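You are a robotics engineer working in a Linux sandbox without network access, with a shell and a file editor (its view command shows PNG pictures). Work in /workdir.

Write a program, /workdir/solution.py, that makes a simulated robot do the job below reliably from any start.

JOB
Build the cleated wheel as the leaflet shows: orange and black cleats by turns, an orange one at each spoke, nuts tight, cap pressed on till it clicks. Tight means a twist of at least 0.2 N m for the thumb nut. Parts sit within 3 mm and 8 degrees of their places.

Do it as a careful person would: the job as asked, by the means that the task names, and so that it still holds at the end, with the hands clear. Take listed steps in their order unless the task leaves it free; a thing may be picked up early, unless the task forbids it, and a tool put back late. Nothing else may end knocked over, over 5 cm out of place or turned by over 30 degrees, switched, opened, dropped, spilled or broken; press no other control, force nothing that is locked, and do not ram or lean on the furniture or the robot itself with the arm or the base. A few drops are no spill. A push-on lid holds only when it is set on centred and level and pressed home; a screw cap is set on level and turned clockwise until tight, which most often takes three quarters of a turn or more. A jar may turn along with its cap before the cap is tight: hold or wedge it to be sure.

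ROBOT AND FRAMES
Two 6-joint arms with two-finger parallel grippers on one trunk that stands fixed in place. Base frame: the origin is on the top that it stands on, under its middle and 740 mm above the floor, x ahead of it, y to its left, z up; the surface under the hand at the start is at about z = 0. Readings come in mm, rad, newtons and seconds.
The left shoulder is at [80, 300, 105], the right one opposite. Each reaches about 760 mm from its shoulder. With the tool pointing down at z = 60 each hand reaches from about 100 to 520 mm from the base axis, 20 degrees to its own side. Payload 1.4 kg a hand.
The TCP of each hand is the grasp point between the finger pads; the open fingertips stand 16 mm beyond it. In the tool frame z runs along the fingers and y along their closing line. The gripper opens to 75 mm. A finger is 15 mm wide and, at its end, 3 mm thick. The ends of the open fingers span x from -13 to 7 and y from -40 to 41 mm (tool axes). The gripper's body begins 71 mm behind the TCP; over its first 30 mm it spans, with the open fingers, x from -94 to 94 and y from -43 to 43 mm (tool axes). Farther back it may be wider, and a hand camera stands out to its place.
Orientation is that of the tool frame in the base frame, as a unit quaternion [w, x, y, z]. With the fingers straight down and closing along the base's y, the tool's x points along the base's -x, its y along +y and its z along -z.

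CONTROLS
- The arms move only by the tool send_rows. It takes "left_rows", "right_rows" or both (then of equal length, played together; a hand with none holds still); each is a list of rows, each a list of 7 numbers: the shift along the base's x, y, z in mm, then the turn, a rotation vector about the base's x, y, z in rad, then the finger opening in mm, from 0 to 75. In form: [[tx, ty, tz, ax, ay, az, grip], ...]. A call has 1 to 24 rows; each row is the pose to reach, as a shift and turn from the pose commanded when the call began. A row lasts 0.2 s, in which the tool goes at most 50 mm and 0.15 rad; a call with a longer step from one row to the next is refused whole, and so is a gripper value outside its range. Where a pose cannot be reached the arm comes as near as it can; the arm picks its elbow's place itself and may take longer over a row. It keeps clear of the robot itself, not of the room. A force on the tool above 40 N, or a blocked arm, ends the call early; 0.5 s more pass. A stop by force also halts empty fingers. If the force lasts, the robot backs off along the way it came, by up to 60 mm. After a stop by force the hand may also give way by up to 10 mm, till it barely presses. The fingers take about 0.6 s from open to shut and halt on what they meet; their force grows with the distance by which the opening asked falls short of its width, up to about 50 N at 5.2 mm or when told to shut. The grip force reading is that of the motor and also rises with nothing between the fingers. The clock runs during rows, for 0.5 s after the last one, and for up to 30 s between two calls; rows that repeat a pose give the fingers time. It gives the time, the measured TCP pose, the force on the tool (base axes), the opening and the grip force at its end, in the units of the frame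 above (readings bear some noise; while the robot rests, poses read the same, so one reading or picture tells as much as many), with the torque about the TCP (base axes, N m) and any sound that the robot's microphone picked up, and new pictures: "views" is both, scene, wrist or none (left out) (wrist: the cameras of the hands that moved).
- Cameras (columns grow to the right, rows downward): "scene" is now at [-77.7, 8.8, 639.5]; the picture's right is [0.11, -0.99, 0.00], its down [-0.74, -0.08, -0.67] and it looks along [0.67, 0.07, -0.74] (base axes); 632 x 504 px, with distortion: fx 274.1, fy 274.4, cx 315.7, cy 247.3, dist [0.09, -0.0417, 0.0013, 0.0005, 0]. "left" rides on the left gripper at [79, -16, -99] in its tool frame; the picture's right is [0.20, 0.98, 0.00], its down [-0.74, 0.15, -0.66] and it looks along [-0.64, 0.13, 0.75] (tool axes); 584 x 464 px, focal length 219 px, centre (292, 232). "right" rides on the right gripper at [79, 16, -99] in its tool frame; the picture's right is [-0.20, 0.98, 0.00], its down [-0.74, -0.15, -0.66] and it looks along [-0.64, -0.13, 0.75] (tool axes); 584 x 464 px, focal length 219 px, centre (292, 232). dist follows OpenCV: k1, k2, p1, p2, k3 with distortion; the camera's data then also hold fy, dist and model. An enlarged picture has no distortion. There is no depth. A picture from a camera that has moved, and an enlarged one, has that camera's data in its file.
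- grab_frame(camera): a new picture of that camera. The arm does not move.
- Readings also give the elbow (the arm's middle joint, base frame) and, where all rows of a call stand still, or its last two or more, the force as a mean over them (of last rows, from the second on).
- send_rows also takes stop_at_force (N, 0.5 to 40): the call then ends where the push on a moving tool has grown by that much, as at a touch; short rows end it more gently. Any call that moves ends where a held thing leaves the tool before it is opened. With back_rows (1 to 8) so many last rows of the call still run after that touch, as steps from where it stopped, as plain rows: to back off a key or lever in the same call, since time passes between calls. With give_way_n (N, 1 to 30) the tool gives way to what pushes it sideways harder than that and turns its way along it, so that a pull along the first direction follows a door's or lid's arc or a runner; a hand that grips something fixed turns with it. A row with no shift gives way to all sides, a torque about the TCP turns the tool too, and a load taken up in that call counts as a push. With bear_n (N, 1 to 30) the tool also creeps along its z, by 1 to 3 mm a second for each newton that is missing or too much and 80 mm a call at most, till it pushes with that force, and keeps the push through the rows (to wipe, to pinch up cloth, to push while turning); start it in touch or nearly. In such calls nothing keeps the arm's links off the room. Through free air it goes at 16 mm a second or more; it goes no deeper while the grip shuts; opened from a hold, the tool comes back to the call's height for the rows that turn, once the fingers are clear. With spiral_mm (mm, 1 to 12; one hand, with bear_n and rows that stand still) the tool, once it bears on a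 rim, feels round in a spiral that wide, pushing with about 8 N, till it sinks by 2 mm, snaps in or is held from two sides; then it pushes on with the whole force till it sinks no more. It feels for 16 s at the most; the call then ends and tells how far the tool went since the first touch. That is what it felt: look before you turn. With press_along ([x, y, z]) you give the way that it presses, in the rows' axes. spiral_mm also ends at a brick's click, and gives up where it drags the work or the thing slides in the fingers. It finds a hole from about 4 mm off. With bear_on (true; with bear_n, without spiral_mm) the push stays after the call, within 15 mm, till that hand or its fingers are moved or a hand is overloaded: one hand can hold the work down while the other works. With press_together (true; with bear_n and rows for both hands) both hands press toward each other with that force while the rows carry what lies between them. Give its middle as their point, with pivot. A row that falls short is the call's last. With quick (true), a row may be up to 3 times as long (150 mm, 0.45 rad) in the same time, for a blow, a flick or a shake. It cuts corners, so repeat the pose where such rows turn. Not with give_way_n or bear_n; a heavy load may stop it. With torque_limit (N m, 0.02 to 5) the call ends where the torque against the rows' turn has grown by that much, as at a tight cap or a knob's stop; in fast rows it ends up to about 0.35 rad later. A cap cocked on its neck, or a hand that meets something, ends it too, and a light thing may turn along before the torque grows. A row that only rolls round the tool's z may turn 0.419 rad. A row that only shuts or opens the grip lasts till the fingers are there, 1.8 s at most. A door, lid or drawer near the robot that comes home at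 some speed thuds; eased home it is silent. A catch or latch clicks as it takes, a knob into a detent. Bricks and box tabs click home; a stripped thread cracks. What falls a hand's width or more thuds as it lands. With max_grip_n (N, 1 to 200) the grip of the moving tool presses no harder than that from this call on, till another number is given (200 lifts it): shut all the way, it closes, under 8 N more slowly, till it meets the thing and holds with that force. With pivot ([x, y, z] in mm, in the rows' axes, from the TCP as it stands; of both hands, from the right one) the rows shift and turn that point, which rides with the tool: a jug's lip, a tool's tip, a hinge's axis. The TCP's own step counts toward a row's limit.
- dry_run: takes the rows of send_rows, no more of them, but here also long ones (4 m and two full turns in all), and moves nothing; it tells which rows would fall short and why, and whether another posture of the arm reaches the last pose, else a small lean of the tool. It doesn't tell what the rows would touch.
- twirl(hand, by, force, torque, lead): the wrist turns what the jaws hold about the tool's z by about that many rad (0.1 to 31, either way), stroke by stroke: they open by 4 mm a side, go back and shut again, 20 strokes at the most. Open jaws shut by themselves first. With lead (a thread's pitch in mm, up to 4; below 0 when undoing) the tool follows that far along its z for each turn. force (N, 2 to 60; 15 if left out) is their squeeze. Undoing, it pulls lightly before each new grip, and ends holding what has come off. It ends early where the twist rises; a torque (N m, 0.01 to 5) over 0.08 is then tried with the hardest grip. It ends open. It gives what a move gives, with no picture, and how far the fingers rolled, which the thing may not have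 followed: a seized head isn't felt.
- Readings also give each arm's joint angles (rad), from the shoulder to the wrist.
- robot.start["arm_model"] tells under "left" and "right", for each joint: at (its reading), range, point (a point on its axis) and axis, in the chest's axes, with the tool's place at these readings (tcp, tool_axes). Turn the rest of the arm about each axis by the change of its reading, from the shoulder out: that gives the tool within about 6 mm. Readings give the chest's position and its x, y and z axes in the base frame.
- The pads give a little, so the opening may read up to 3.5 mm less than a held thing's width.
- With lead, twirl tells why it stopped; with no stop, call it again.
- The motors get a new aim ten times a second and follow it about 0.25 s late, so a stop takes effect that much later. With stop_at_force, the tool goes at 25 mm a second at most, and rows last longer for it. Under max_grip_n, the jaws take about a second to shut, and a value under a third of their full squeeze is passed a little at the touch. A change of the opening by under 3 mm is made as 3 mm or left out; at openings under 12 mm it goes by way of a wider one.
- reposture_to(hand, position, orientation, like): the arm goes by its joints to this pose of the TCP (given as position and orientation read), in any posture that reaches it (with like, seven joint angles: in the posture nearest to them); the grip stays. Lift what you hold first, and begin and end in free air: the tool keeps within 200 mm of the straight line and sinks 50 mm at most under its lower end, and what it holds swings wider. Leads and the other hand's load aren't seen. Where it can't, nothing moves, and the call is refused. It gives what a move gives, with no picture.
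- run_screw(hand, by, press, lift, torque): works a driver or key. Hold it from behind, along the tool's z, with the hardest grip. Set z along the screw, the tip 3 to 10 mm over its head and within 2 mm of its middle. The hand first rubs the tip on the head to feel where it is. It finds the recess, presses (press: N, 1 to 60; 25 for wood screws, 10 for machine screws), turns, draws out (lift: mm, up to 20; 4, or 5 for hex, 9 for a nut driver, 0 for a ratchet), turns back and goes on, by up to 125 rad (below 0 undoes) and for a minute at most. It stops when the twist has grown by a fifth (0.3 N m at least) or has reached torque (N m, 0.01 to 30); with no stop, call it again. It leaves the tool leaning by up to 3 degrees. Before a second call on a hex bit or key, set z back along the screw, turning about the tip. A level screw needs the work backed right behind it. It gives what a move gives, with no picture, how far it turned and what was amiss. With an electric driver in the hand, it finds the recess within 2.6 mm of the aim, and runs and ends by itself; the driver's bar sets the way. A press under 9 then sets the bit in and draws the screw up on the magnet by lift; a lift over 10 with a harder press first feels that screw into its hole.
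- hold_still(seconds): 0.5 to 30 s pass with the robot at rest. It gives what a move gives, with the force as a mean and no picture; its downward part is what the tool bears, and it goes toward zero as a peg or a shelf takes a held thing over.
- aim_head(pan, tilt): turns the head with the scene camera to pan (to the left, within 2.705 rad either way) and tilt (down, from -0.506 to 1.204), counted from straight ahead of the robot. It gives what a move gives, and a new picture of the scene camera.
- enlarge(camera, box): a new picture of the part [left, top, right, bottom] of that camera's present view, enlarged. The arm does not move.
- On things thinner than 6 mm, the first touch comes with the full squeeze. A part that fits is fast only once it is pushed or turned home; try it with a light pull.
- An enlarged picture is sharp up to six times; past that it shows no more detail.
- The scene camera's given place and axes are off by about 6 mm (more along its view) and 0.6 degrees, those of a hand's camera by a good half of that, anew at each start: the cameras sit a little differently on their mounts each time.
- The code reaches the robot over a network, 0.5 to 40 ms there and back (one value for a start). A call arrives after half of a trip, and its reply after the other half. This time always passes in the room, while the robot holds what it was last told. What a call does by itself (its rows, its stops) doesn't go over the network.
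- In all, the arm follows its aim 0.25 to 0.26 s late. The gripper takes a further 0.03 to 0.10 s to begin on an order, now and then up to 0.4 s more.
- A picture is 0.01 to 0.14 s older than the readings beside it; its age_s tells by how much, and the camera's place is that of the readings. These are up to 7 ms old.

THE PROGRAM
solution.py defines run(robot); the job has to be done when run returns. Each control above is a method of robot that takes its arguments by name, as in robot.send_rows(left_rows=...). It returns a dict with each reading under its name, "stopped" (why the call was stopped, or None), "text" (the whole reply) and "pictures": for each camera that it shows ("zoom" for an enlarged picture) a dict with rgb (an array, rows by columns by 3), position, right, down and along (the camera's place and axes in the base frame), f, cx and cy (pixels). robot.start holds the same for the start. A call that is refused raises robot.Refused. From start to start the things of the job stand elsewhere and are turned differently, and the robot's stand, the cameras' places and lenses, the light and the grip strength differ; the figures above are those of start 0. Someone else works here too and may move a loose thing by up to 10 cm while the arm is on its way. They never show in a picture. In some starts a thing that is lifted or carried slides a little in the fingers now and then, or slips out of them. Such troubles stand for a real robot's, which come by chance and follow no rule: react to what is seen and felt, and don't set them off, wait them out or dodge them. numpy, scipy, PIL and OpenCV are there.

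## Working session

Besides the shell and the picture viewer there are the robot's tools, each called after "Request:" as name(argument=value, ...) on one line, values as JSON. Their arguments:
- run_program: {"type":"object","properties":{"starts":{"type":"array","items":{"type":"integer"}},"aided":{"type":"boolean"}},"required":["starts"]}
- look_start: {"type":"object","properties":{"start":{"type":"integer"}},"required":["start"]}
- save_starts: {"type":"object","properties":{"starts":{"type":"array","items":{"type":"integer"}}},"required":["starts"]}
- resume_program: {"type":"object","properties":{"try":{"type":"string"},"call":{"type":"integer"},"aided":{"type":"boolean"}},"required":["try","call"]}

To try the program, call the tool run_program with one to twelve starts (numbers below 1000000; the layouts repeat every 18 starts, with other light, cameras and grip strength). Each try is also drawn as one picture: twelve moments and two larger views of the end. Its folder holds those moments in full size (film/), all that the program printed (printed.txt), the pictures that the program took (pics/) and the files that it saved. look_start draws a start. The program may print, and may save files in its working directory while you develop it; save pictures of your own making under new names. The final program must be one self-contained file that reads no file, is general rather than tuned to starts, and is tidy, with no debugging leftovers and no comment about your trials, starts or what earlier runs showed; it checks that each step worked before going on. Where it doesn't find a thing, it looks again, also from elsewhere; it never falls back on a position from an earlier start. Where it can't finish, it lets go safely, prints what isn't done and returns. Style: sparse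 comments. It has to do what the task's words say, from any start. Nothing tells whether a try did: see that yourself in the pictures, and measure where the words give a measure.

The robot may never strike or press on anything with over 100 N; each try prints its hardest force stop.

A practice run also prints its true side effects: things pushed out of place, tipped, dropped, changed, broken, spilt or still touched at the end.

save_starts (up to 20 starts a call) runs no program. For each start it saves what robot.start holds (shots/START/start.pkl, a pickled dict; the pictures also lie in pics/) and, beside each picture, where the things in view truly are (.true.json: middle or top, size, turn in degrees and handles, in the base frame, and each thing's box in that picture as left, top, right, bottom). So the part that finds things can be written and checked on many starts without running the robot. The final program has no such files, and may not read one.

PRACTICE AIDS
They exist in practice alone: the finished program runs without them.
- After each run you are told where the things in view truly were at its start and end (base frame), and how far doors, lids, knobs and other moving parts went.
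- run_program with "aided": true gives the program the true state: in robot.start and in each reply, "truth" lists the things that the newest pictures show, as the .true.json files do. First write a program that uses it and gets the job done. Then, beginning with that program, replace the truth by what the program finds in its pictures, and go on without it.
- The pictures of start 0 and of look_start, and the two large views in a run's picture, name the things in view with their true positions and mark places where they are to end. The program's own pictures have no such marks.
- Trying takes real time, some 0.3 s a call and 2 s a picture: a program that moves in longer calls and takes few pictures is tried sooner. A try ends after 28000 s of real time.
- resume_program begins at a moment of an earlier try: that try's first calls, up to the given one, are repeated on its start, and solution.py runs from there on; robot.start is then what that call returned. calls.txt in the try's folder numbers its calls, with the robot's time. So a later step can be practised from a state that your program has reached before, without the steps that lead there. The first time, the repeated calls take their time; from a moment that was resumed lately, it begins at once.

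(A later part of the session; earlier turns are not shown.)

Request:
run_program(starts=[216,217,219,220,221,223,225,227,228,229,231,233])

```text
start 216: the program ran to its end; ended at 1122 s after 1152 calls; force stops 0; side effects: none; picture: runs/072_start216/film.png
truly, at the start (base frame, mm): wheel drum middle [252.0, 250.0, 23.0], turned -95.0 degrees; tall cleat middle [355.0, -171.0, 27.0], turned -82.0 degrees; low cleat middle [368.0, -270.0, 27.0], turned -82.0 degrees; tall cleat middle [361.0, -220.0, 27.0], turned -82.0 degrees; low cleat middle [374.0, -319.0, 27.0], turned -82.0 degrees; tall cleat middle [404.0, -164.0, 27.0], turned -82.0 degrees; low cleat middle [417.0, -263.0, 27.0], turned -82.0 degrees; tall cleat middle [411.0, -213.0, 27.0], turned -82.0 degrees; low cleat middle [424.0, -313.0, 27.0], turned -82.0 degrees; tall cleat middle [454.0, -157.0, 27.0], turned -82.0 degrees; low cleat middle [467.0, -256.0, 27.0], turned -82.0 degrees; tall cleat middle [460.0, -207.0, 27.0], turned -82.0 degrees; low cleat middle [474.0, -306.0, 27.0], turned -82.0 degrees; clamp plate middle [292.0, 446.0, 8.0], turned -114.0 degrees; flanged bearing middle [470.0, 240.0, 11.0], turned -83.0 degrees; thumb nut middle [261.0, -339.0, 13.0], turned -65.0 degrees
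truly, at the end (base frame, mm): wheel drum middle [275.0, -76.0, 58.0], turned -90.0 degrees; tall cleat middle [314.0, -143.0, 58.0], turned -62.0 degrees; low cleat middle [210.0, -113.0, 58.0], turned -149.0 degrees; tall cleat middle [353.0, -75.0, 58.0], turned 0.0 degrees; low cleat middle [275.0, -1.0, 58.0], turned 91.0 degrees; tall cleat middle [314.0, -8.0, 58.0], turned 60.0 degrees; low cleat middle [340.0, -113.0, 58.0], turned -30.0 degrees; tall cleat middle [197.0, -76.0, 58.0], turned -180.0 degrees; low cleat middle [340.0, -38.0, 58.0], turned 30.0 degrees; tall cleat middle [236.0, -143.0, 58.0], turned -121.0 degrees; low cleat middle [274.0, -151.0, 58.0], turned -90.0 degrees; tall cleat middle [236.0, -8.0, 58.0], turned 120.0 degrees; low cleat middle [210.0, -38.0, 58.0], turned 150.0 degrees; clamp plate middle [275.0, -75.0, 89.0], turned 150.0 degrees; flanged bearing middle [275.0, -75.0, 96.0], turned -119.0 degrees; thumb nut middle [299.0, -117.0, 98.0], turned 57.0 degrees
The wheel is built.

start 217: the program ran to its end; ended at 1372 s after 1255 calls; force stops 0; side effects: none; picture: runs/072_start217/film.png
truly, at the start (base frame, mm): wheel drum middle [271.0, 209.0, 23.0], turned -109.0 degrees; tall cleat middle [258.0, -215.0, 27.0], turned -72.0 degrees; low cleat middle [290.0, -310.0, 27.0], turned -72.0 degrees; tall cleat middle [274.0, -263.0, 27.0], turned -72.0 degrees; low cleat middle [305.0, -358.0, 27.0], turned -72.0 degrees; tall cleat middle [306.0, -200.0, 27.0], turned -72.0 degrees; low cleat middle [337.0, -295.0, 27.0], turned -72.0 degrees; tall cleat middle [321.0, -247.0, 27.0], turned -72.0 degrees; low cleat middle [353.0, -342.0, 27.0], turned -72.0 degrees; tall cleat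 middle [353.0, -184.0, 27.0], turned -72.0 degrees; low cleat middle [385.0, -279.0, 27.0], turned -72.0 degrees; tall cleat middle [369.0, -232.0, 27.0], turned -72.0 degrees; low cleat middle [400.0, -327.0, 27.0], turned -72.0 degrees; clamp plate middle [242.0, 463.0, 8.0], turned -130.0 degrees; flanged bearing middle [413.0, 319.0, 11.0], turned -72.0 degrees; thumb nut middle [319.0, -419.0, 13.0], turned -87.0 degrees
truly, at the end (base frame, mm): wheel drum middle [275.0, -75.0, 58.0], turned -90.0 degrees; tall cleat middle [354.0, -75.0, 58.0], turned 0.0 degrees; low cleat middle [275.0, 0.0, 58.0], turned 89.0 degrees; tall cleat middle [314.0, -7.0, 58.0], turned 60.0 degrees; low cleat middle [210.0, -38.0, 58.0], turned 149.0 degrees; tall cleat middle [315.0, -143.0, 58.0], turned -60.0 degrees; low cleat middle [275.0, -151.0, 58.0], turned -89.0 degrees; tall cleat middle [236.0, -143.0, 58.0], turned -118.0 degrees; low cleat middle [340.0, -112.0, 58.0], turned -29.0 degrees; tall cleat middle [236.0, -8.0, 58.0], turned 119.0 degrees; low cleat middle [210.0, -114.0, 58.0], turned -148.0 degrees; tall cleat middle [197.0, -75.0, 58.0], turned 180.0 degrees; low cleat middle [340.0, -38.0, 58.0], turned 29.0 degrees; clamp plate middle [275.0, -75.0, 89.0], turned 150.0 degrees; flanged bearing middle [275.0, -75.0, 96.0], turned -139.0 degrees; thumb nut middle [299.0, -33.0, 98.0], turned -131.0 degrees
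The wheel is built.

start 219: the program ran to its end; ended at 1134 s after 1109 calls; force stops 0; side effects: none; picture: runs/072_start219/film.png
truly, at the start (base frame, mm): wheel drum middle [228.0, 226.0, 23.0], turned -44.0 degrees; tall cleat middle [331.0, -220.0, 27.0], turned -80.0 degrees; low cleat middle [348.0, -319.0, 27.0], turned -80.0 degrees; tall cleat middle [339.0, -270.0, 27.0], turned -80.0 degrees; low cleat middle [357.0, -368.0, 27.0], turned -80.0 degrees; tall cleat middle [380.0, -212.0, 27.0], turned -80.0 degrees; low cleat middle [397.0, -310.0, 27.0], turned -80.0 degrees; tall cleat middle [389.0, -261.0, 27.0], turned -80.0 degrees; low cleat middle [406.0, -360.0, 27.0], turned -80.0 degrees; tall cleat middle [429.0, -203.0, 27.0], turned -80.0 degrees; low cleat middle [447.0, -302.0, 27.0], turned -80.0 degrees; tall cleat middle [438.0, -252.0, 27.0], turned -80.0 degrees; low cleat middle [455.0, -351.0, 27.0], turned -80.0 degrees; clamp plate middle [377.0, 447.0, 8.0], turned -82.0 degrees; flanged bearing middle [425.0, 301.0, 11.0], turned -76.0 degrees; thumb nut middle [147.0, -456.0, 13.0], turned -104.0 degrees
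truly, at the end (base frame, mm): wheel drum middle [275.0, -75.0, 58.0], turned -90.0 degrees; tall cleat middle [314.0, -143.0, 58.0], turned -60.0 degrees; low cleat middle [209.0, -38.0, 58.0], turned 150.0 degrees; tall cleat middle [314.0, -8.0, 58.0], turned 58.0 degrees; low cleat middle [340.0, -112.0, 58.0], turned -30.0 degrees; tall cleat middle [235.0, -8.0, 58.0], turned 122.0 degrees; low cleat middle [209.0, -113.0, 58.0], turned -150.0 degrees; tall cleat middle [353.0, -75.0, 58.0], turned -2.0 degrees; low cleat middle [275.0, 0.0, 58.0], turned 90.0 degrees; tall cleat middle [236.0, -143.0, 58.0], turned -117.0 degrees; low cleat middle [275.0, -151.0, 58.0], turned -90.0 degrees; tall cleat middle [196.0, -75.0, 58.0], turned -180.0 degrees; low cleat middle [339.0, -38.0, 58.0], turned 30.0 degrees; clamp plate middle [274.0, -75.0, 89.0], turned -90.0 degrees; flanged bearing middle [275.0, -75.0, 96.0], turned -101.0 degrees; thumb nut middle [299.0, -117.0, 98.0], turned -173.0 degrees
The wheel is built.

start 220: the program ran to its end; ended at 1165 s after 1125 calls; force stops 0; side effects: none; picture: runs/072_start220/film.png
truly, at the start (base frame, mm): wheel drum middle [221.0, 220.0, 23.0], turned -67.0 degrees; tall cleat middle [275.0, -174.0, 27.0], turned -90.0 degrees; low cleat middle [276.0, -274.0, 27.0], turned -90.0 degrees; tall cleat middle [275.0, -224.0, 27.0], turned -90.0 degrees; low cleat middle [276.0, -324.0, 27.0], turned -90.0 degrees; tall cleat middle [325.0, -174.0, 27.0], turned -90.0 degrees; low cleat middle [326.0, -274.0, 27.0], turned -90.0 degrees; tall cleat middle [325.0, -224.0, 27.0], turned -90.0 degrees; low cleat middle [326.0, -324.0, 27.0], turned -90.0 degrees; tall cleat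 middle [375.0, -174.0, 27.0], turned -90.0 degrees; low cleat middle [376.0, -274.0, 27.0], turned -90.0 degrees; tall cleat middle [375.0, -224.0, 27.0], turned -90.0 degrees; low cleat middle [376.0, -324.0, 27.0], turned -90.0 degrees; clamp plate middle [389.0, 468.0, 8.0], turned -85.0 degrees; flanged bearing middle [261.0, 370.0, 11.0], turned -98.0 degrees; thumb nut middle [302.0, -457.0, 13.0], turned -59.0 degrees
truly, at the end (base frame, mm): wheel drum middle [275.0, -75.0, 58.0], turned 150.0 degrees; tall cleat middle [197.0, -75.0, 58.0], turned -177.0 degrees; low cleat middle [210.0, -113.0, 58.0], turned -147.0 degrees; tall cleat middle [313.0, -143.0, 58.0], turned -60.0 degrees; low cleat middle [275.0, 0.0, 58.0], turned 91.0 degrees; tall cleat middle [353.0, -75.0, 58.0], turned 1.0 degrees; low cleat middle [275.0, -151.0, 58.0], turned -90.0 degrees; tall cleat middle [236.0, -7.0, 58.0], turned 120.0 degrees; low cleat middle [340.0, -38.0, 58.0], turned 28.0 degrees; tall cleat middle [235.0, -143.0, 58.0], turned -120.0 degrees; low cleat middle [210.0, -37.0, 58.0], turned 150.0 degrees; tall cleat middle [314.0, -7.0, 58.0], turned 60.0 degrees; low cleat middle [339.0, -113.0, 58.0], turned -32.0 degrees; clamp plate middle [275.0, -75.0, 89.0], turned 150.0 degrees; flanged bearing middle [275.0, -75.0, 96.0], turned -116.0 degrees; thumb nut middle [299.0, -33.0, 98.0], turned -63.0 degrees
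The wheel is built.

start 221: the program ran to its end; ended at 1188 s after 1166 calls; force stops 0; side effects: none; picture: runs/072_start221/film.png
truly, at the start (base frame, mm): wheel drum middle [120.0, -107.0, 23.0], turned -15.0 degrees; tall cleat middle [413.0, -284.0, 27.0], turned -62.0 degrees; low cleat middle [460.0, -372.0, 27.0], turned -62.0 degrees; tall cleat middle [436.0, -328.0, 27.0], turned -62.0 degrees; low cleat middle [484.0, -416.0, 27.0], turned -62.0 degrees; tall cleat middle [457.0, -260.0, 27.0], turned -62.0 degrees; low cleat middle [504.0, -348.0, 27.0], turned -62.0 degrees; tall cleat middle [480.0, -304.0, 27.0], turned -62.0 degrees; low cleat middle [528.0, -392.0, 27.0], turned -62.0 degrees; tall cleat middle [501.0, -237.0, 27.0], turned -62.0 degrees; low cleat middle [548.0, -325.0, 27.0], turned -62.0 degrees; tall cleat middle [524.0, -281.0, 27.0], turned -62.0 degrees; low cleat middle [572.0, -369.0, 27.0], turned -62.0 degrees; clamp plate middle [-72.0, 185.0, 8.0], turned -53.0 degrees; flanged bearing middle [45.0, 103.0, 11.0], turned -65.0 degrees; thumb nut middle [546.0, -497.0, 13.0], turned -46.0 degrees
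truly, at the end (base frame, mm): wheel drum middle [318.0, -212.0, 58.0], turned -45.0 degrees; tall cleat middle [338.0, -287.0, 58.0], turned -72.0 degrees; low cleat middle [265.0, -158.0, 58.0], turned 135.0 degrees; tall cleat middle [298.0, -136.0, 58.0], turned 103.0 degrees; low cleat middle [371.0, -265.0, 58.0], turned -48.0 degrees; tall cleat middle [394.0, -232.0, 58.0], turned -15.0 degrees; low cleat middle [390.0, -193.0, 58.0], turned 16.0 degrees; tall cleat middle [373.0, -157.0, 58.0], turned 43.0 degrees; low cleat middle [338.0, -139.0, 58.0], turned 73.0 degrees; tall cleat middle [242.0, -192.0, 58.0], turned 165.0 degrees; low cleat middle [245.0, -231.0, 58.0], turned -165.0 degrees; tall cleat middle [262.0, -267.0, 58.0], turned -137.0 degrees; low cleat middle [299.0, -284.0, 58.0], turned -101.0 degrees; clamp plate middle [318.0, -212.0, 89.0], turned 75.0 degrees; flanged bearing middle [318.0, -212.0, 96.0], turned -161.0 degrees; thumb nut middle [306.0, -166.0, 98.0], turned -8.0 degrees
The wheel is built.

start 223: the program ran to its end; ended at 1185 s after 1143 calls; force stops 0; side effects: none; picture: runs/072_start223/film.png
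truly, at the start (base frame, mm): wheel drum middle [236.0, 235.0, 23.0], turned -90.0 degrees; tall cleat middle [157.0, -214.0, 27.0], turned -75.0 degrees; low cleat middle [184.0, -310.0, 27.0], turned -75.0 degrees; tall cleat middle [171.0, -262.0, 27.0], turned -75.0 degrees; low cleat middle [197.0, -358.0, 27.0], turned -75.0 degrees; tall cleat middle [206.0, -200.0, 27.0], turned -75.0 degrees; low cleat middle [232.0, -297.0, 27.0], turned -75.0 degrees; tall cleat middle [219.0, -249.0, 27.0], turned -75.0 degrees; low cleat middle [245.0, -345.0, 27.0], turned -75.0 degrees; tall cleat middle [254.0, -187.0, 27.0], turned -75.0 degrees; low cleat middle [280.0, -284.0, 27.0], turned -75.0 degrees; tall cleat middle [267.0, -235.0, 27.0], turned -75.0 degrees; low cleat middle [294.0, -332.0, 27.0], turned -75.0 degrees; clamp plate middle [319.0, 447.0, 8.0], turned -125.0 degrees; flanged bearing middle [470.0, 357.0, 11.0], turned -97.0 degrees; thumb nut middle [402.0, -359.0, 13.0], turned -128.0 degrees
truly, at the end (base frame, mm): wheel drum middle [275.0, -76.0, 58.0], turned -90.0 degrees; tall cleat middle [314.0, -143.0, 58.0], turned -60.0 degrees; low cleat middle [210.0, -38.0, 58.0], turned 151.0 degrees; tall cleat middle [196.0, -76.0, 58.0], turned 180.0 degrees; low cleat middle [275.0, 0.0, 58.0], turned 91.0 degrees; tall cleat middle [236.0, -143.0, 58.0], turned -120.0 degrees; low cleat middle [210.0, -113.0, 58.0], turned -150.0 degrees; tall cleat middle [353.0, -75.0, 58.0], turned 2.0 degrees; low cleat middle [340.0, -38.0, 58.0], turned 30.0 degrees; tall cleat middle [236.0, -8.0, 58.0], turned 120.0 degrees; low cleat middle [274.0, -151.0, 58.0], turned -93.0 degrees; tall cleat middle [314.0, -8.0, 58.0], turned 57.0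 degrees; clamp plate middle [275.0, -75.0, 89.0], turned 150.0 degrees; flanged bearing middle [275.0, -75.0, 96.0], turned -163.0 degrees; thumb nut middle [299.0, -117.0, 98.0], turned -166.0 degrees; thumb nut middle [227.0, -75.0, 98.0], turned -148.0 degrees
The wheel is built.

start 225: the program ran to its end; ended at 1298 s after 1294 calls; force stops 0; side effects: none; picture: runs/072_start225/film.png
truly, at the start (base frame, mm): wheel drum middle [182.0, -127.0, 23.0], turned -108.0 degrees; tall cleat middle [147.0, -453.0, 27.0], turned -81.0 degrees; low cleat middle [162.0, -552.0, 27.0], turned -81.0 degrees; tall cleat middle [154.0, -503.0, 27.0], turned -81.0 degrees; low cleat middle [170.0, -601.0, 27.0], turned -81.0 degrees; tall cleat middle [196.0, -446.0, 27.0], turned -81.0 degrees; low cleat middle [211.0, -544.0, 27.0], turned -81.0 degrees; low cleat middle [219.0, -594.0, 27.0], turned -81.0 degrees; tall cleat middle [245.0, -438.0, 27.0], turned -81.0 degrees; low cleat middle [261.0, -537.0, 27.0], turned -81.0 degrees; tall cleat middle [253.0, -487.0, 27.0], turned -81.0 degrees; low cleat middle [268.0, -586.0, 27.0], turned -81.0 degrees; clamp plate middle [217.0, 96.0, 8.0], turned -145.0 degrees; flanged bearing middle [426.0, 27.0, 11.0], turned -102.0 degrees; thumb nut middle [90.0, -549.0, 13.0], turned -91.0 degrees; thumb nut middle [376.0, -546.0, 13.0], turned -62.0 degrees
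truly, at the end (base frame, mm): wheel drum middle [225.0, -325.0, 58.0], turned 150.0 degrees; tall cleat middle [185.0, -257.0, 58.0], turned 120.0 degrees; low cleat middle [225.0, -400.0, 58.0], turned -90.0 degrees; tall cleat middle [186.0, -393.0, 58.0], turned -119.0 degrees; low cleat middle [290.0, -362.0, 58.0], turned -30.0 degrees; tall cleat middle [303.0, -324.0, 58.0], turned 0.0 degrees; low cleat middle [290.0, -287.0, 58.0], turned 29.0 degrees; tall cleat middle [264.0, -393.0, 58.0], turned -60.0 degrees; low cleat middle [160.0, -362.0, 58.0], turned -150.0 degrees; tall cleat middle [147.0, -326.0, 58.0], turned -177.0 degrees; low cleat middle [225.0, -250.0, 58.0], turned 87.0 degrees; tall cleat middle [264.0, -257.0, 58.0], turned 59.0 degrees; low cleat middle [159.0, -288.0, 58.0], turned 150.0 degrees; clamp plate middle [225.0, -325.0, 89.0], turned 150.0 degrees; flanged bearing middle [225.0, -325.0, 96.0], turned 172.0 degrees; thumb nut middle [249.0, -283.0, 98.0], turned -16.0 degrees
The wheel is built.

start 227: the program ran to its end; ended at 1099 s after 1064 calls; force stops 0; side effects: none; picture: runs/072_start227/film.png
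truly, at the start (base frame, mm): wheel drum middle [159.0, -49.0, 23.0], turned -41.0 degrees; tall cleat middle [399.0, -300.0, 27.0], turned -38.0 degrees; low cleat middle [478.0, -362.0, 27.0], turned -38.0 degrees; tall cleat middle [438.0, -331.0, 27.0], turned -38.0 degrees; low cleat middle [517.0, -393.0, 27.0], turned -38.0 degrees; tall cleat middle [430.0, -261.0, 27.0], turned -38.0 degrees; low cleat middle [509.0, -323.0, 27.0], turned -38.0 degrees; tall cleat middle [469.0, -292.0, 27.0], turned -38.0 degrees; low cleat middle [548.0, -354.0, 27.0], turned -38.0 degrees; tall cleat middle [461.0, -221.0, 27.0], turned -38.0 degrees; low cleat middle [540.0, -283.0, 27.0], turned -38.0 degrees; tall cleat middle [500.0, -252.0, 27.0], turned -38.0 degrees; low cleat middle [579.0, -314.0, 27.0], turned -38.0 degrees; clamp plate middle [-102.0, 150.0, 8.0], turned -91.0 degrees; flanged bearing middle [70.0, 55.0, 11.0], turned -39.0 degrees; thumb nut middle [460.0, -444.0, 13.0], turned -58.0 degrees
truly, at the end (base frame, mm): wheel drum middle [318.0, -212.0, 58.0], turned -165.0 degrees; tall cleat middle [339.0, -288.0, 58.0], turned -75.0 degrees; low cleat middle [298.0, -285.0, 58.0], turned -105.0 degrees; tall cleat middle [242.0, -192.0, 58.0], turned 165.0 degrees; low cleat middle [246.0, -232.0, 58.0], turned -162.0 degrees; tall cleat middle [263.0, -268.0, 58.0], turned -134.0 degrees; low cleat middle [371.0, -265.0, 58.0], turned -45.0 degrees; tall cleat middle [298.0, -137.0, 58.0], turned 105.0 degrees; low cleat middle [265.0, -159.0, 58.0], turned 135.0 degrees; tall cleat middle [374.0, -157.0, 58.0], turned 45.0 degrees; low cleat middle [337.0, -140.0, 58.0], turned 75.0 degrees; tall cleat middle [394.0, -232.0, 58.0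], turned -15.0 degrees; low cleat middle [391.0, -193.0, 58.0], turned 14.0 degrees; clamp plate middle [318.0, -212.0, 89.0], turned -165.0 degrees; flanged bearing middle [318.0, -212.0, 96.0], turned 164.0 degrees; thumb nut middle [306.0, -166.0, 98.0], turned -14.0 degrees
The wheel is built.

start 228: the program ran to its end; ended at 792 s after 767 calls; force stops 0; side effects: none; picture: runs/072_start228/film.png
truly, at the start (base frame, mm): wheel drum middle [229.0, 211.0, 23.0], turned -86.0 degrees; tall cleat middle [156.0, -224.0, 27.0], turned -66.0 degrees; low cleat middle [196.0, -316.0, 27.0], turned -66.0 degrees; tall cleat middle [176.0, -270.0, 27.0], turned -66.0 degrees; low cleat middle [216.0, -361.0, 27.0], turned -66.0 degrees; tall cleat middle [202.0, -204.0, 27.0], turned -66.0 degrees; low cleat middle [242.0, -295.0, 27.0], turned -66.0 degrees; tall cleat middle [222.0, -250.0, 27.0], turned -66.0 degrees; low cleat middle [262.0, -341.0, 27.0], turned -66.0 degrees; tall cleat middle [247.0, -184.0, 27.0], turned -66.0 degrees; low cleat middle [288.0, -275.0, 27.0], turned -66.0 degrees; tall cleat middle [267.0, -230.0, 27.0], turned -66.0 degrees; low cleat middle [308.0, -321.0, 27.0], turned -66.0 degrees; clamp plate middle [195.0, 391.0, 8.0], turned -89.0 degrees; flanged bearing middle [513.0, 319.0, 11.0], turned -73.0 degrees; thumb nut middle [436.0, -327.0, 13.0], turned -74.0 degrees
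truly, at the end (base frame, mm): wheel drum middle [275.0, -76.0, 58.0], turned -90.0 degrees; tall cleat middle [353.0, -75.0, 58.0], turned 3.0 degrees; low cleat middle [124.0, -247.0, 7.0], turned -157.0 degrees; tall cleat middle [314.0, -143.0, 58.0], turned -60.0 degrees; low cleat middle [340.0, -38.0, 58.0], turned 28.0 degrees; tall cleat middle [196.0, -75.0, 58.0], turned 180.0 degrees; low cleat middle [210.0, -113.0, 58.0], turned -148.0 degrees; tall cleat middle [236.0, -144.0, 58.0], turned -120.0 degrees; low cleat middle [275.0, -1.0, 58.0], turned 89.0 degrees; tall cleat middle [236.0, -8.0, 58.0], turned 117.0 degrees; low cleat middle [274.0, -151.0, 58.0], turned -91.0 degrees; tall cleat middle [314.0, -8.0, 58.0], turned 60.0 degrees; clamp plate middle [195.0, 391.0, 8.0], turned -89.0 degrees; flanged bearing middle [513.0, 319.0, 11.0], turned -73.0 degrees; thumb nut middle [193.0, -440.0, 13.0], turned -117.0 degrees; thumb nut middle [436.0, -327.0, 13.0], turned -74.0 degrees
Gave up: no way to get at the black cleat. Not done: black cleat, clamp plate, thumb nut, thumb nut, thumb nut, bearing, cap

start 229: the program ran to its end; ended at 1211 s after 1195 calls; force stops 0; side effects: none; picture: runs/072_start229/film.png
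truly, at the start (base frame, mm): wheel drum middle [170.0, -80.0, 23.0], turned -58.0 degrees; tall cleat middle [169.0, -440.0, 27.0], turned -94.0 degrees; low cleat middle [162.0, -539.0, 27.0], turned -94.0 degrees; tall cleat middle [166.0, -489.0, 27.0], turned -94.0 degrees; low cleat middle [158.0, -589.0, 27.0], turned -94.0 degrees; tall cleat middle [219.0, -443.0, 27.0], turned -94.0 degrees; low cleat middle [212.0, -543.0, 27.0], turned -94.0 degrees; tall cleat middle [215.0, -493.0, 27.0], turned -94.0 degrees; low cleat middle [208.0, -593.0, 27.0], turned -94.0 degrees; tall cleat middle [269.0, -447.0, 27.0], turned -94.0 degrees; low cleat middle [262.0, -547.0, 27.0], turned -94.0 degrees; tall cleat middle [265.0, -497.0, 27.0], turned -94.0 degrees; low cleat middle [258.0, -597.0, 27.0], turned -94.0 degrees; clamp plate middle [192.0, 146.0, 8.0], turned -96.0 degrees; flanged bearing middle [472.0, 44.0, 11.0], turned -63.0 degrees; thumb nut middle [216.0, -661.0, 13.0], turned -76.0 degrees
truly, at the end (base frame, mm): wheel drum middle [225.0, -325.0, 58.0], turned -90.0 degrees; tall cleat middle [186.0, -257.0, 58.0], turned 120.0 degrees; low cleat middle [290.0, -364.0, 58.0], turned -30.0 degrees; tall cleat middle [264.0, -258.0, 58.0], turned 60.0 degrees; low cleat middle [160.0, -288.0, 58.0], turned 150.0 degrees; tall cleat middle [146.0, -325.0, 58.0], turned 179.0 degrees; low cleat middle [159.0, -362.0, 58.0], turned -151.0 degrees; tall cleat middle [264.0, -393.0, 58.0], turned -60.0 degrees; low cleat middle [225.0, -251.0, 58.0], turned 91.0 degrees; tall cleat middle [303.0, -326.0, 58.0], turned 0.0 degrees; low cleat middle [225.0, -401.0, 58.0], turned -91.0 degrees; tall cleat middle [185.0, -393.0, 58.0],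 turned -118.0 degrees; low cleat middle [290.0, -289.0, 58.0], turned 26.0 degrees; clamp plate middle [225.0, -326.0, 89.0], turned 150.0 degrees; flanged bearing middle [225.0, -325.0, 96.0], turned -118.0 degrees; thumb nut middle [249.0, -367.0, 98.0], turned 52.0 degrees
The wheel is built.

start 231: the program ran to its end; ended at 1156 s after 1169 calls; force stops 0; side effects: none; picture: runs/072_start231/film.png
truly, at the start (base frame, mm): wheel drum middle [243.0, 217.0, 23.0], turned -96.0 degrees; tall cleat middle [319.0, -204.0, 27.0], turned -94.0 degrees; low cleat middle [311.0, -304.0, 27.0], turned -94.0 degrees; tall cleat middle [315.0, -254.0, 27.0], turned -94.0 degrees; low cleat middle [307.0, -354.0, 27.0], turned -94.0 degrees; tall cleat middle [369.0, -208.0, 27.0], turned -94.0 degrees; low cleat middle [361.0, -308.0, 27.0], turned -94.0 degrees; tall cleat middle [365.0, -258.0, 27.0], turned -94.0 degrees; low cleat middle [357.0, -358.0, 27.0], turned -94.0 degrees; tall cleat middle [419.0, -212.0, 27.0], turned -94.0 degrees; low cleat middle [411.0, -312.0, 27.0], turned -94.0 degrees; tall cleat middle [415.0, -262.0, 27.0], turned -94.0 degrees; low cleat middle [407.0, -362.0, 27.0], turned -94.0 degrees; clamp plate middle [427.0, 444.0, 8.0], turned -110.0 degrees; flanged bearing middle [384.0, 306.0, 11.0], turned -91.0 degrees; thumb nut middle [333.0, -425.0, 13.0], turned -94.0 degrees
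truly, at the end (base frame, mm): wheel drum middle [275.0, -75.0, 58.0], turned -90.0 degrees; tall cleat middle [314.0, -143.0, 58.0], turned -60.0 degrees; low cleat middle [210.0, -113.0, 58.0], turned -150.0 degrees; tall cleat middle [235.0, -7.0, 58.0], turned 120.0 degrees; low cleat middle [339.0, -38.0, 58.0], turned 30.0 degrees; tall cleat middle [236.0, -143.0, 58.0], turned -120.0 degrees; low cleat middle [339.0, -112.0, 58.0], turned -33.0 degrees; tall cleat middle [314.0, -7.0, 58.0], turned 60.0 degrees; low cleat middle [274.0, 0.0, 58.0], turned 90.0 degrees; tall cleat middle [196.0, -76.0, 58.0], turned -180.0 degrees; low cleat middle [209.0, -38.0, 58.0], turned 152.0 degrees; tall cleat middle [353.0, -75.0, 58.0], turned 0.0 degrees; low cleat middle [274.0, -151.0, 58.0], turned -90.0 degrees; clamp plate middle [275.0, -75.0, 89.0], turned 150.0 degrees; flanged bearing middle [275.0, -75.0, 96.0], turned -172.0 degrees; thumb nut middle [299.0, -117.0, 98.0], turned -150.0 degrees
The wheel is built.

start 233: the program ran to its end; ended at 1241 s after 1311 calls; force stops 0; side effects: none; picture: runs/072_start233/film.png
truly, at the start (base frame, mm): wheel drum middle [203.0, 227.0, 23.0], turned -98.0 degrees; tall cleat middle [318.0, -182.0, 27.0], turned -98.0 degrees; low cleat middle [303.0, -281.0, 27.0], turned -98.0 degrees; tall cleat middle [310.0, -232.0, 27.0], turned -98.0 degrees; low cleat middle [296.0, -331.0, 27.0], turned -98.0 degrees; tall cleat middle [367.0, -190.0, 27.0], turned -98.0 degrees; low cleat middle [353.0, -289.0, 27.0], turned -98.0 degrees; tall cleat middle [360.0, -239.0, 27.0], turned -98.0 degrees; low cleat middle [345.0, -338.0, 27.0], turned -98.0 degrees; tall cleat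 middle [417.0, -197.0, 27.0], turned -98.0 degrees; low cleat middle [402.0, -296.0, 27.0], turned -98.0 degrees; tall cleat middle [409.0, -247.0, 27.0], turned -98.0 degrees; low cleat middle [395.0, -345.0, 27.0], turned -98.0 degrees; clamp plate middle [215.0, 481.0, 8.0], turned -138.0 degrees; flanged bearing middle [369.0, 386.0, 11.0], turned -128.0 degrees; thumb nut middle [154.0, -303.0, 13.0], turned -91.0 degrees
truly, at the end (base frame, mm): wheel drum middle [275.0, -75.0, 58.0], turned 150.0 degrees; tall cleat middle [353.0, -75.0, 58.0], turned -2.0 degrees; low cleat middle [209.0, -113.0, 58.0], turned -148.0 degrees; tall cleat middle [314.0, -143.0, 58.0], turned -60.0 degrees; low cleat middle [340.0, -113.0, 58.0], turned -30.0 degrees; tall cleat middle [235.0, -143.0, 58.0], turned -120.0 degrees; low cleat middle [274.0, -151.0, 58.0], turned -90.0 degrees; tall cleat middle [236.0, -7.0, 58.0], turned 120.0 degrees; low cleat middle [275.0, 0.0, 58.0], turned 90.0 degrees; tall cleat middle [196.0, -75.0, 58.0], turned -180.0 degrees; low cleat middle [209.0, -38.0, 58.0], turned 150.0 degrees; tall cleat middle [314.0, -8.0, 58.0], turned 60.0 degrees; low cleat middle [340.0, -37.0, 58.0], turned 30.0 degrees; clamp plate middle [275.0, -75.0, 89.0], turned 150.0 degrees; flanged bearing middle [275.0, -75.0, 96.0], turned 171.0 degrees; thumb nut middle [227.0, -75.0, 98.0], turned -111.0 degrees
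The wheel is built.
```

```bash
cd /workdir && md5sum solution.py safe_072.py && wc solution.py && ls runs | tail -15 && ls runs/072_start228 && cat runs/072_start228/printed.txt | tail -20 && wc -l runs/072_start228/calls.txt
```

```text
cbf49542bd8a15a12eea0d5762724c40  solution.py
cbf49542bd8a15a12eea0d5762724c40  safe_072.py
  2135  13059 106808 solution.py
071_start138
071_start139
071_start140
072_start216
072_start217
072_start219
072_start220
072_start221
072_start223
072_start225
072_start227
072_start228
072_start229
072_start231
072_start233
calls.txt
film
film.png
pics
printed.txt
solution.py
Gave up: no way to get at the black cleat. Not done: black cleat, clamp plate, thumb nut, thumb nut, thumb nut, bearing, cap
767 runs/072_start228/calls.txt
```

View /workdir/runs/072_start228/film.png

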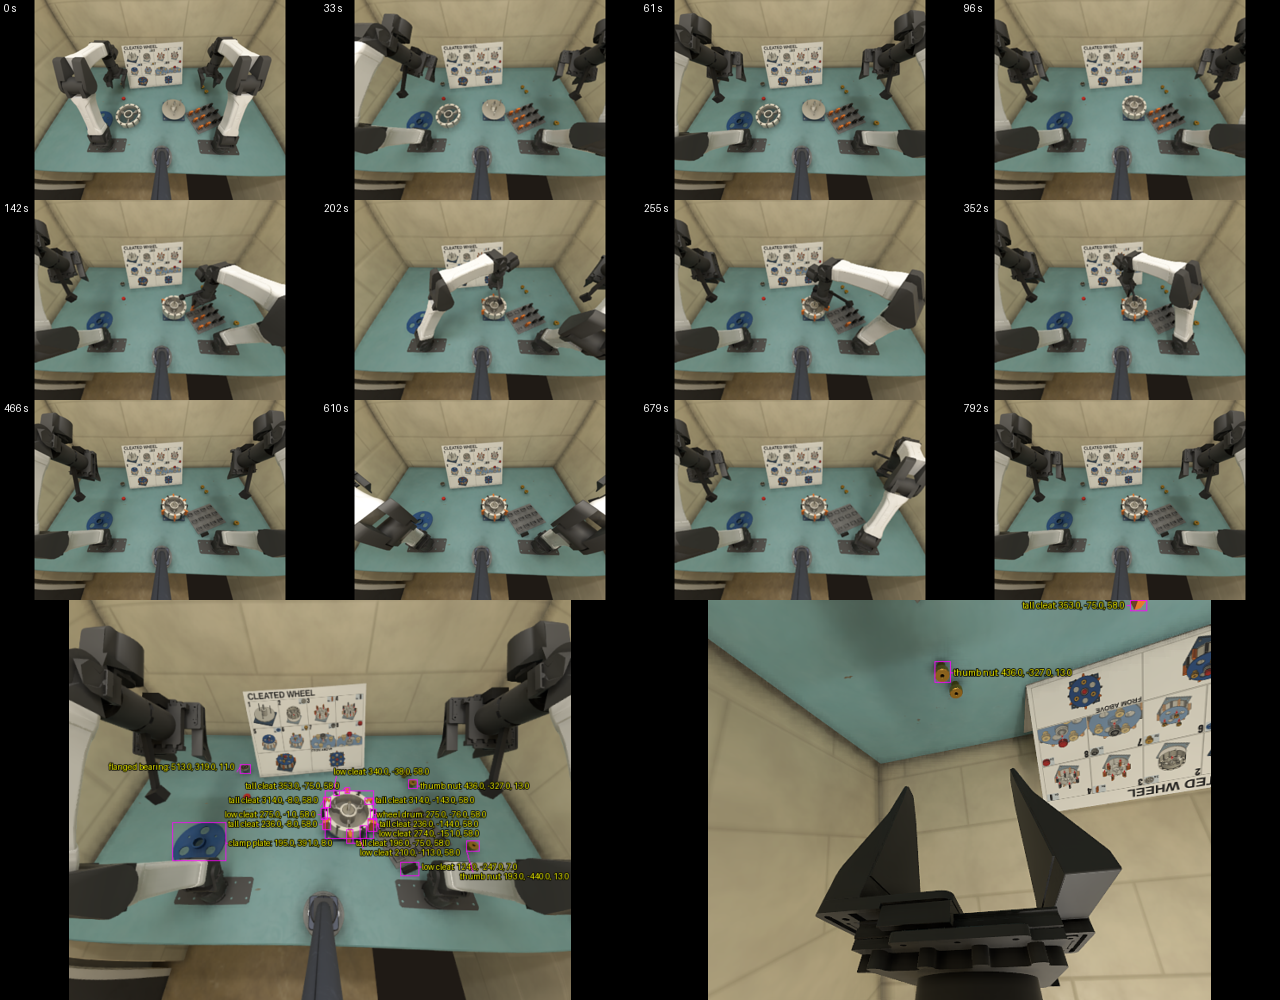

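```bash
cd /workdir && tail -90 runs/072_start228/calls.txt | cut -c1-260; ls runs/072_start228/pics | tail -30; ls runs/072_start228/film
```

```text
678 607.6 s send_rows
679 607.6 s dry_run
680 610.0 s send_rows
681 610.0 s grab_frame
682 610.1 s enlarge
683 610.4 s dry_run
684 612.7 s send_rows
685 613.0 s dry_run
686 617.5 s send_rows
687 617.5 s enlarge
688 617.8 s dry_run
689 620.1 s send_rows
690 620.1 s enlarge
691 620.5 s dry_run
692 625.0 s send_rows
693 625.7 s send_rows
694 625.7 s enlarge
695 626.0 s dry_run
696 627.8 s send_rows
697 627.9 s enlarge
698 633.2 s enlarge
699 633.5 s dry_run
700 635.8 s send_rows
701 635.9 s enlarge
702 636.1 s dry_run
703 638.5 s send_rows
704 638.5 s enlarge
705 638.8 s dry_run
706 643.3 s send_rows
707 646.0 s send_rows
708 646.0 s enlarge
709 646.3 s dry_run
710 650.9 s send_rows
711 655.5 s send_rows
712 656.2 s send_rows
713 656.2 s enlarge
714 666.3 s enlarge
715 666.6 s dry_run
716 668.5 s send_rows
717 668.6 s enlarge
718 668.8 s dry_run
719 671.2 s send_rows
720 671.2 s enlarge
721 671.5 s dry_run
722 676.0 s send_rows
723 678.7 s send_rows
724 678.7 s enlarge
725 679.2 s dry_run
726 683.7 s send_rows
727 688.2 s send_rows
728 689.0 s send_rows
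729 689.0 s enlarge
730 693.4 s enlarge
731 693.8 s dry_run
732 695.7 s send_rows
733 695.7 s enlarge
734 696.0 s dry_run
735 698.3 s send_rows
736 698.3 s enlarge
737 698.5 s dry_run
738 703.1 s send_rows
739 705.8 s send_rows
740 705.8 s enlarge
741 706.1 s dry_run
742 710.6 s send_rows
743 715.2 s send_rows
744 715.9 s send_rows
745 715.9 s enlarge
746 723.8 s enlarge
747 724.2 s dry_run
748 727.7 s send_rows
749 727.7 s enlarge
750 728.1 s dry_run
751 730.4 s send_rows
752 730.4 s enlarge
753 731.0 s dry_run
754 735.5 s send_rows
755 738.4 s send_rows
756 738.4 s enlarge
757 739.0 s dry_run
758 743.5 s send_rows
759 748.1 s send_rows
760 749.1 s send_rows
761 749.1 s enlarge
762 754.3 s enlarge
763 784.3 s dry_run
764 788.8 s send_rows
765 790.4 s send_rows
766 790.4 s dry_run
767 791.9 s send_rows
762_zoom.json
762_zoom.png
765_zoom.json
765_zoom.png
770_zoom.json
770_zoom.png
775_zoom.json
775_zoom.png
776_zoom.json
776_zoom.png
779_zoom.json
779_zoom.png
782_zoom.json
782_zoom.png
786_zoom.json
786_zoom.png
792_zoom.json
792_zoom.png
793_zoom.json
793_zoom.png
796_zoom.json
796_zoom.png
799_zoom.json
799_zoom.png
803_zoom.json
803_zoom.png
808_zoom.json
808_zoom.png
809_zoom.json
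809_zoom.png
00_0s.png
01_33s.png
02_61s.png
03_96s.png
04_142s.png
05_202s.png
06_255s.png
07_352s.png
08_466s.png
09_610s.png
10_679s.png
11_792s.png
```

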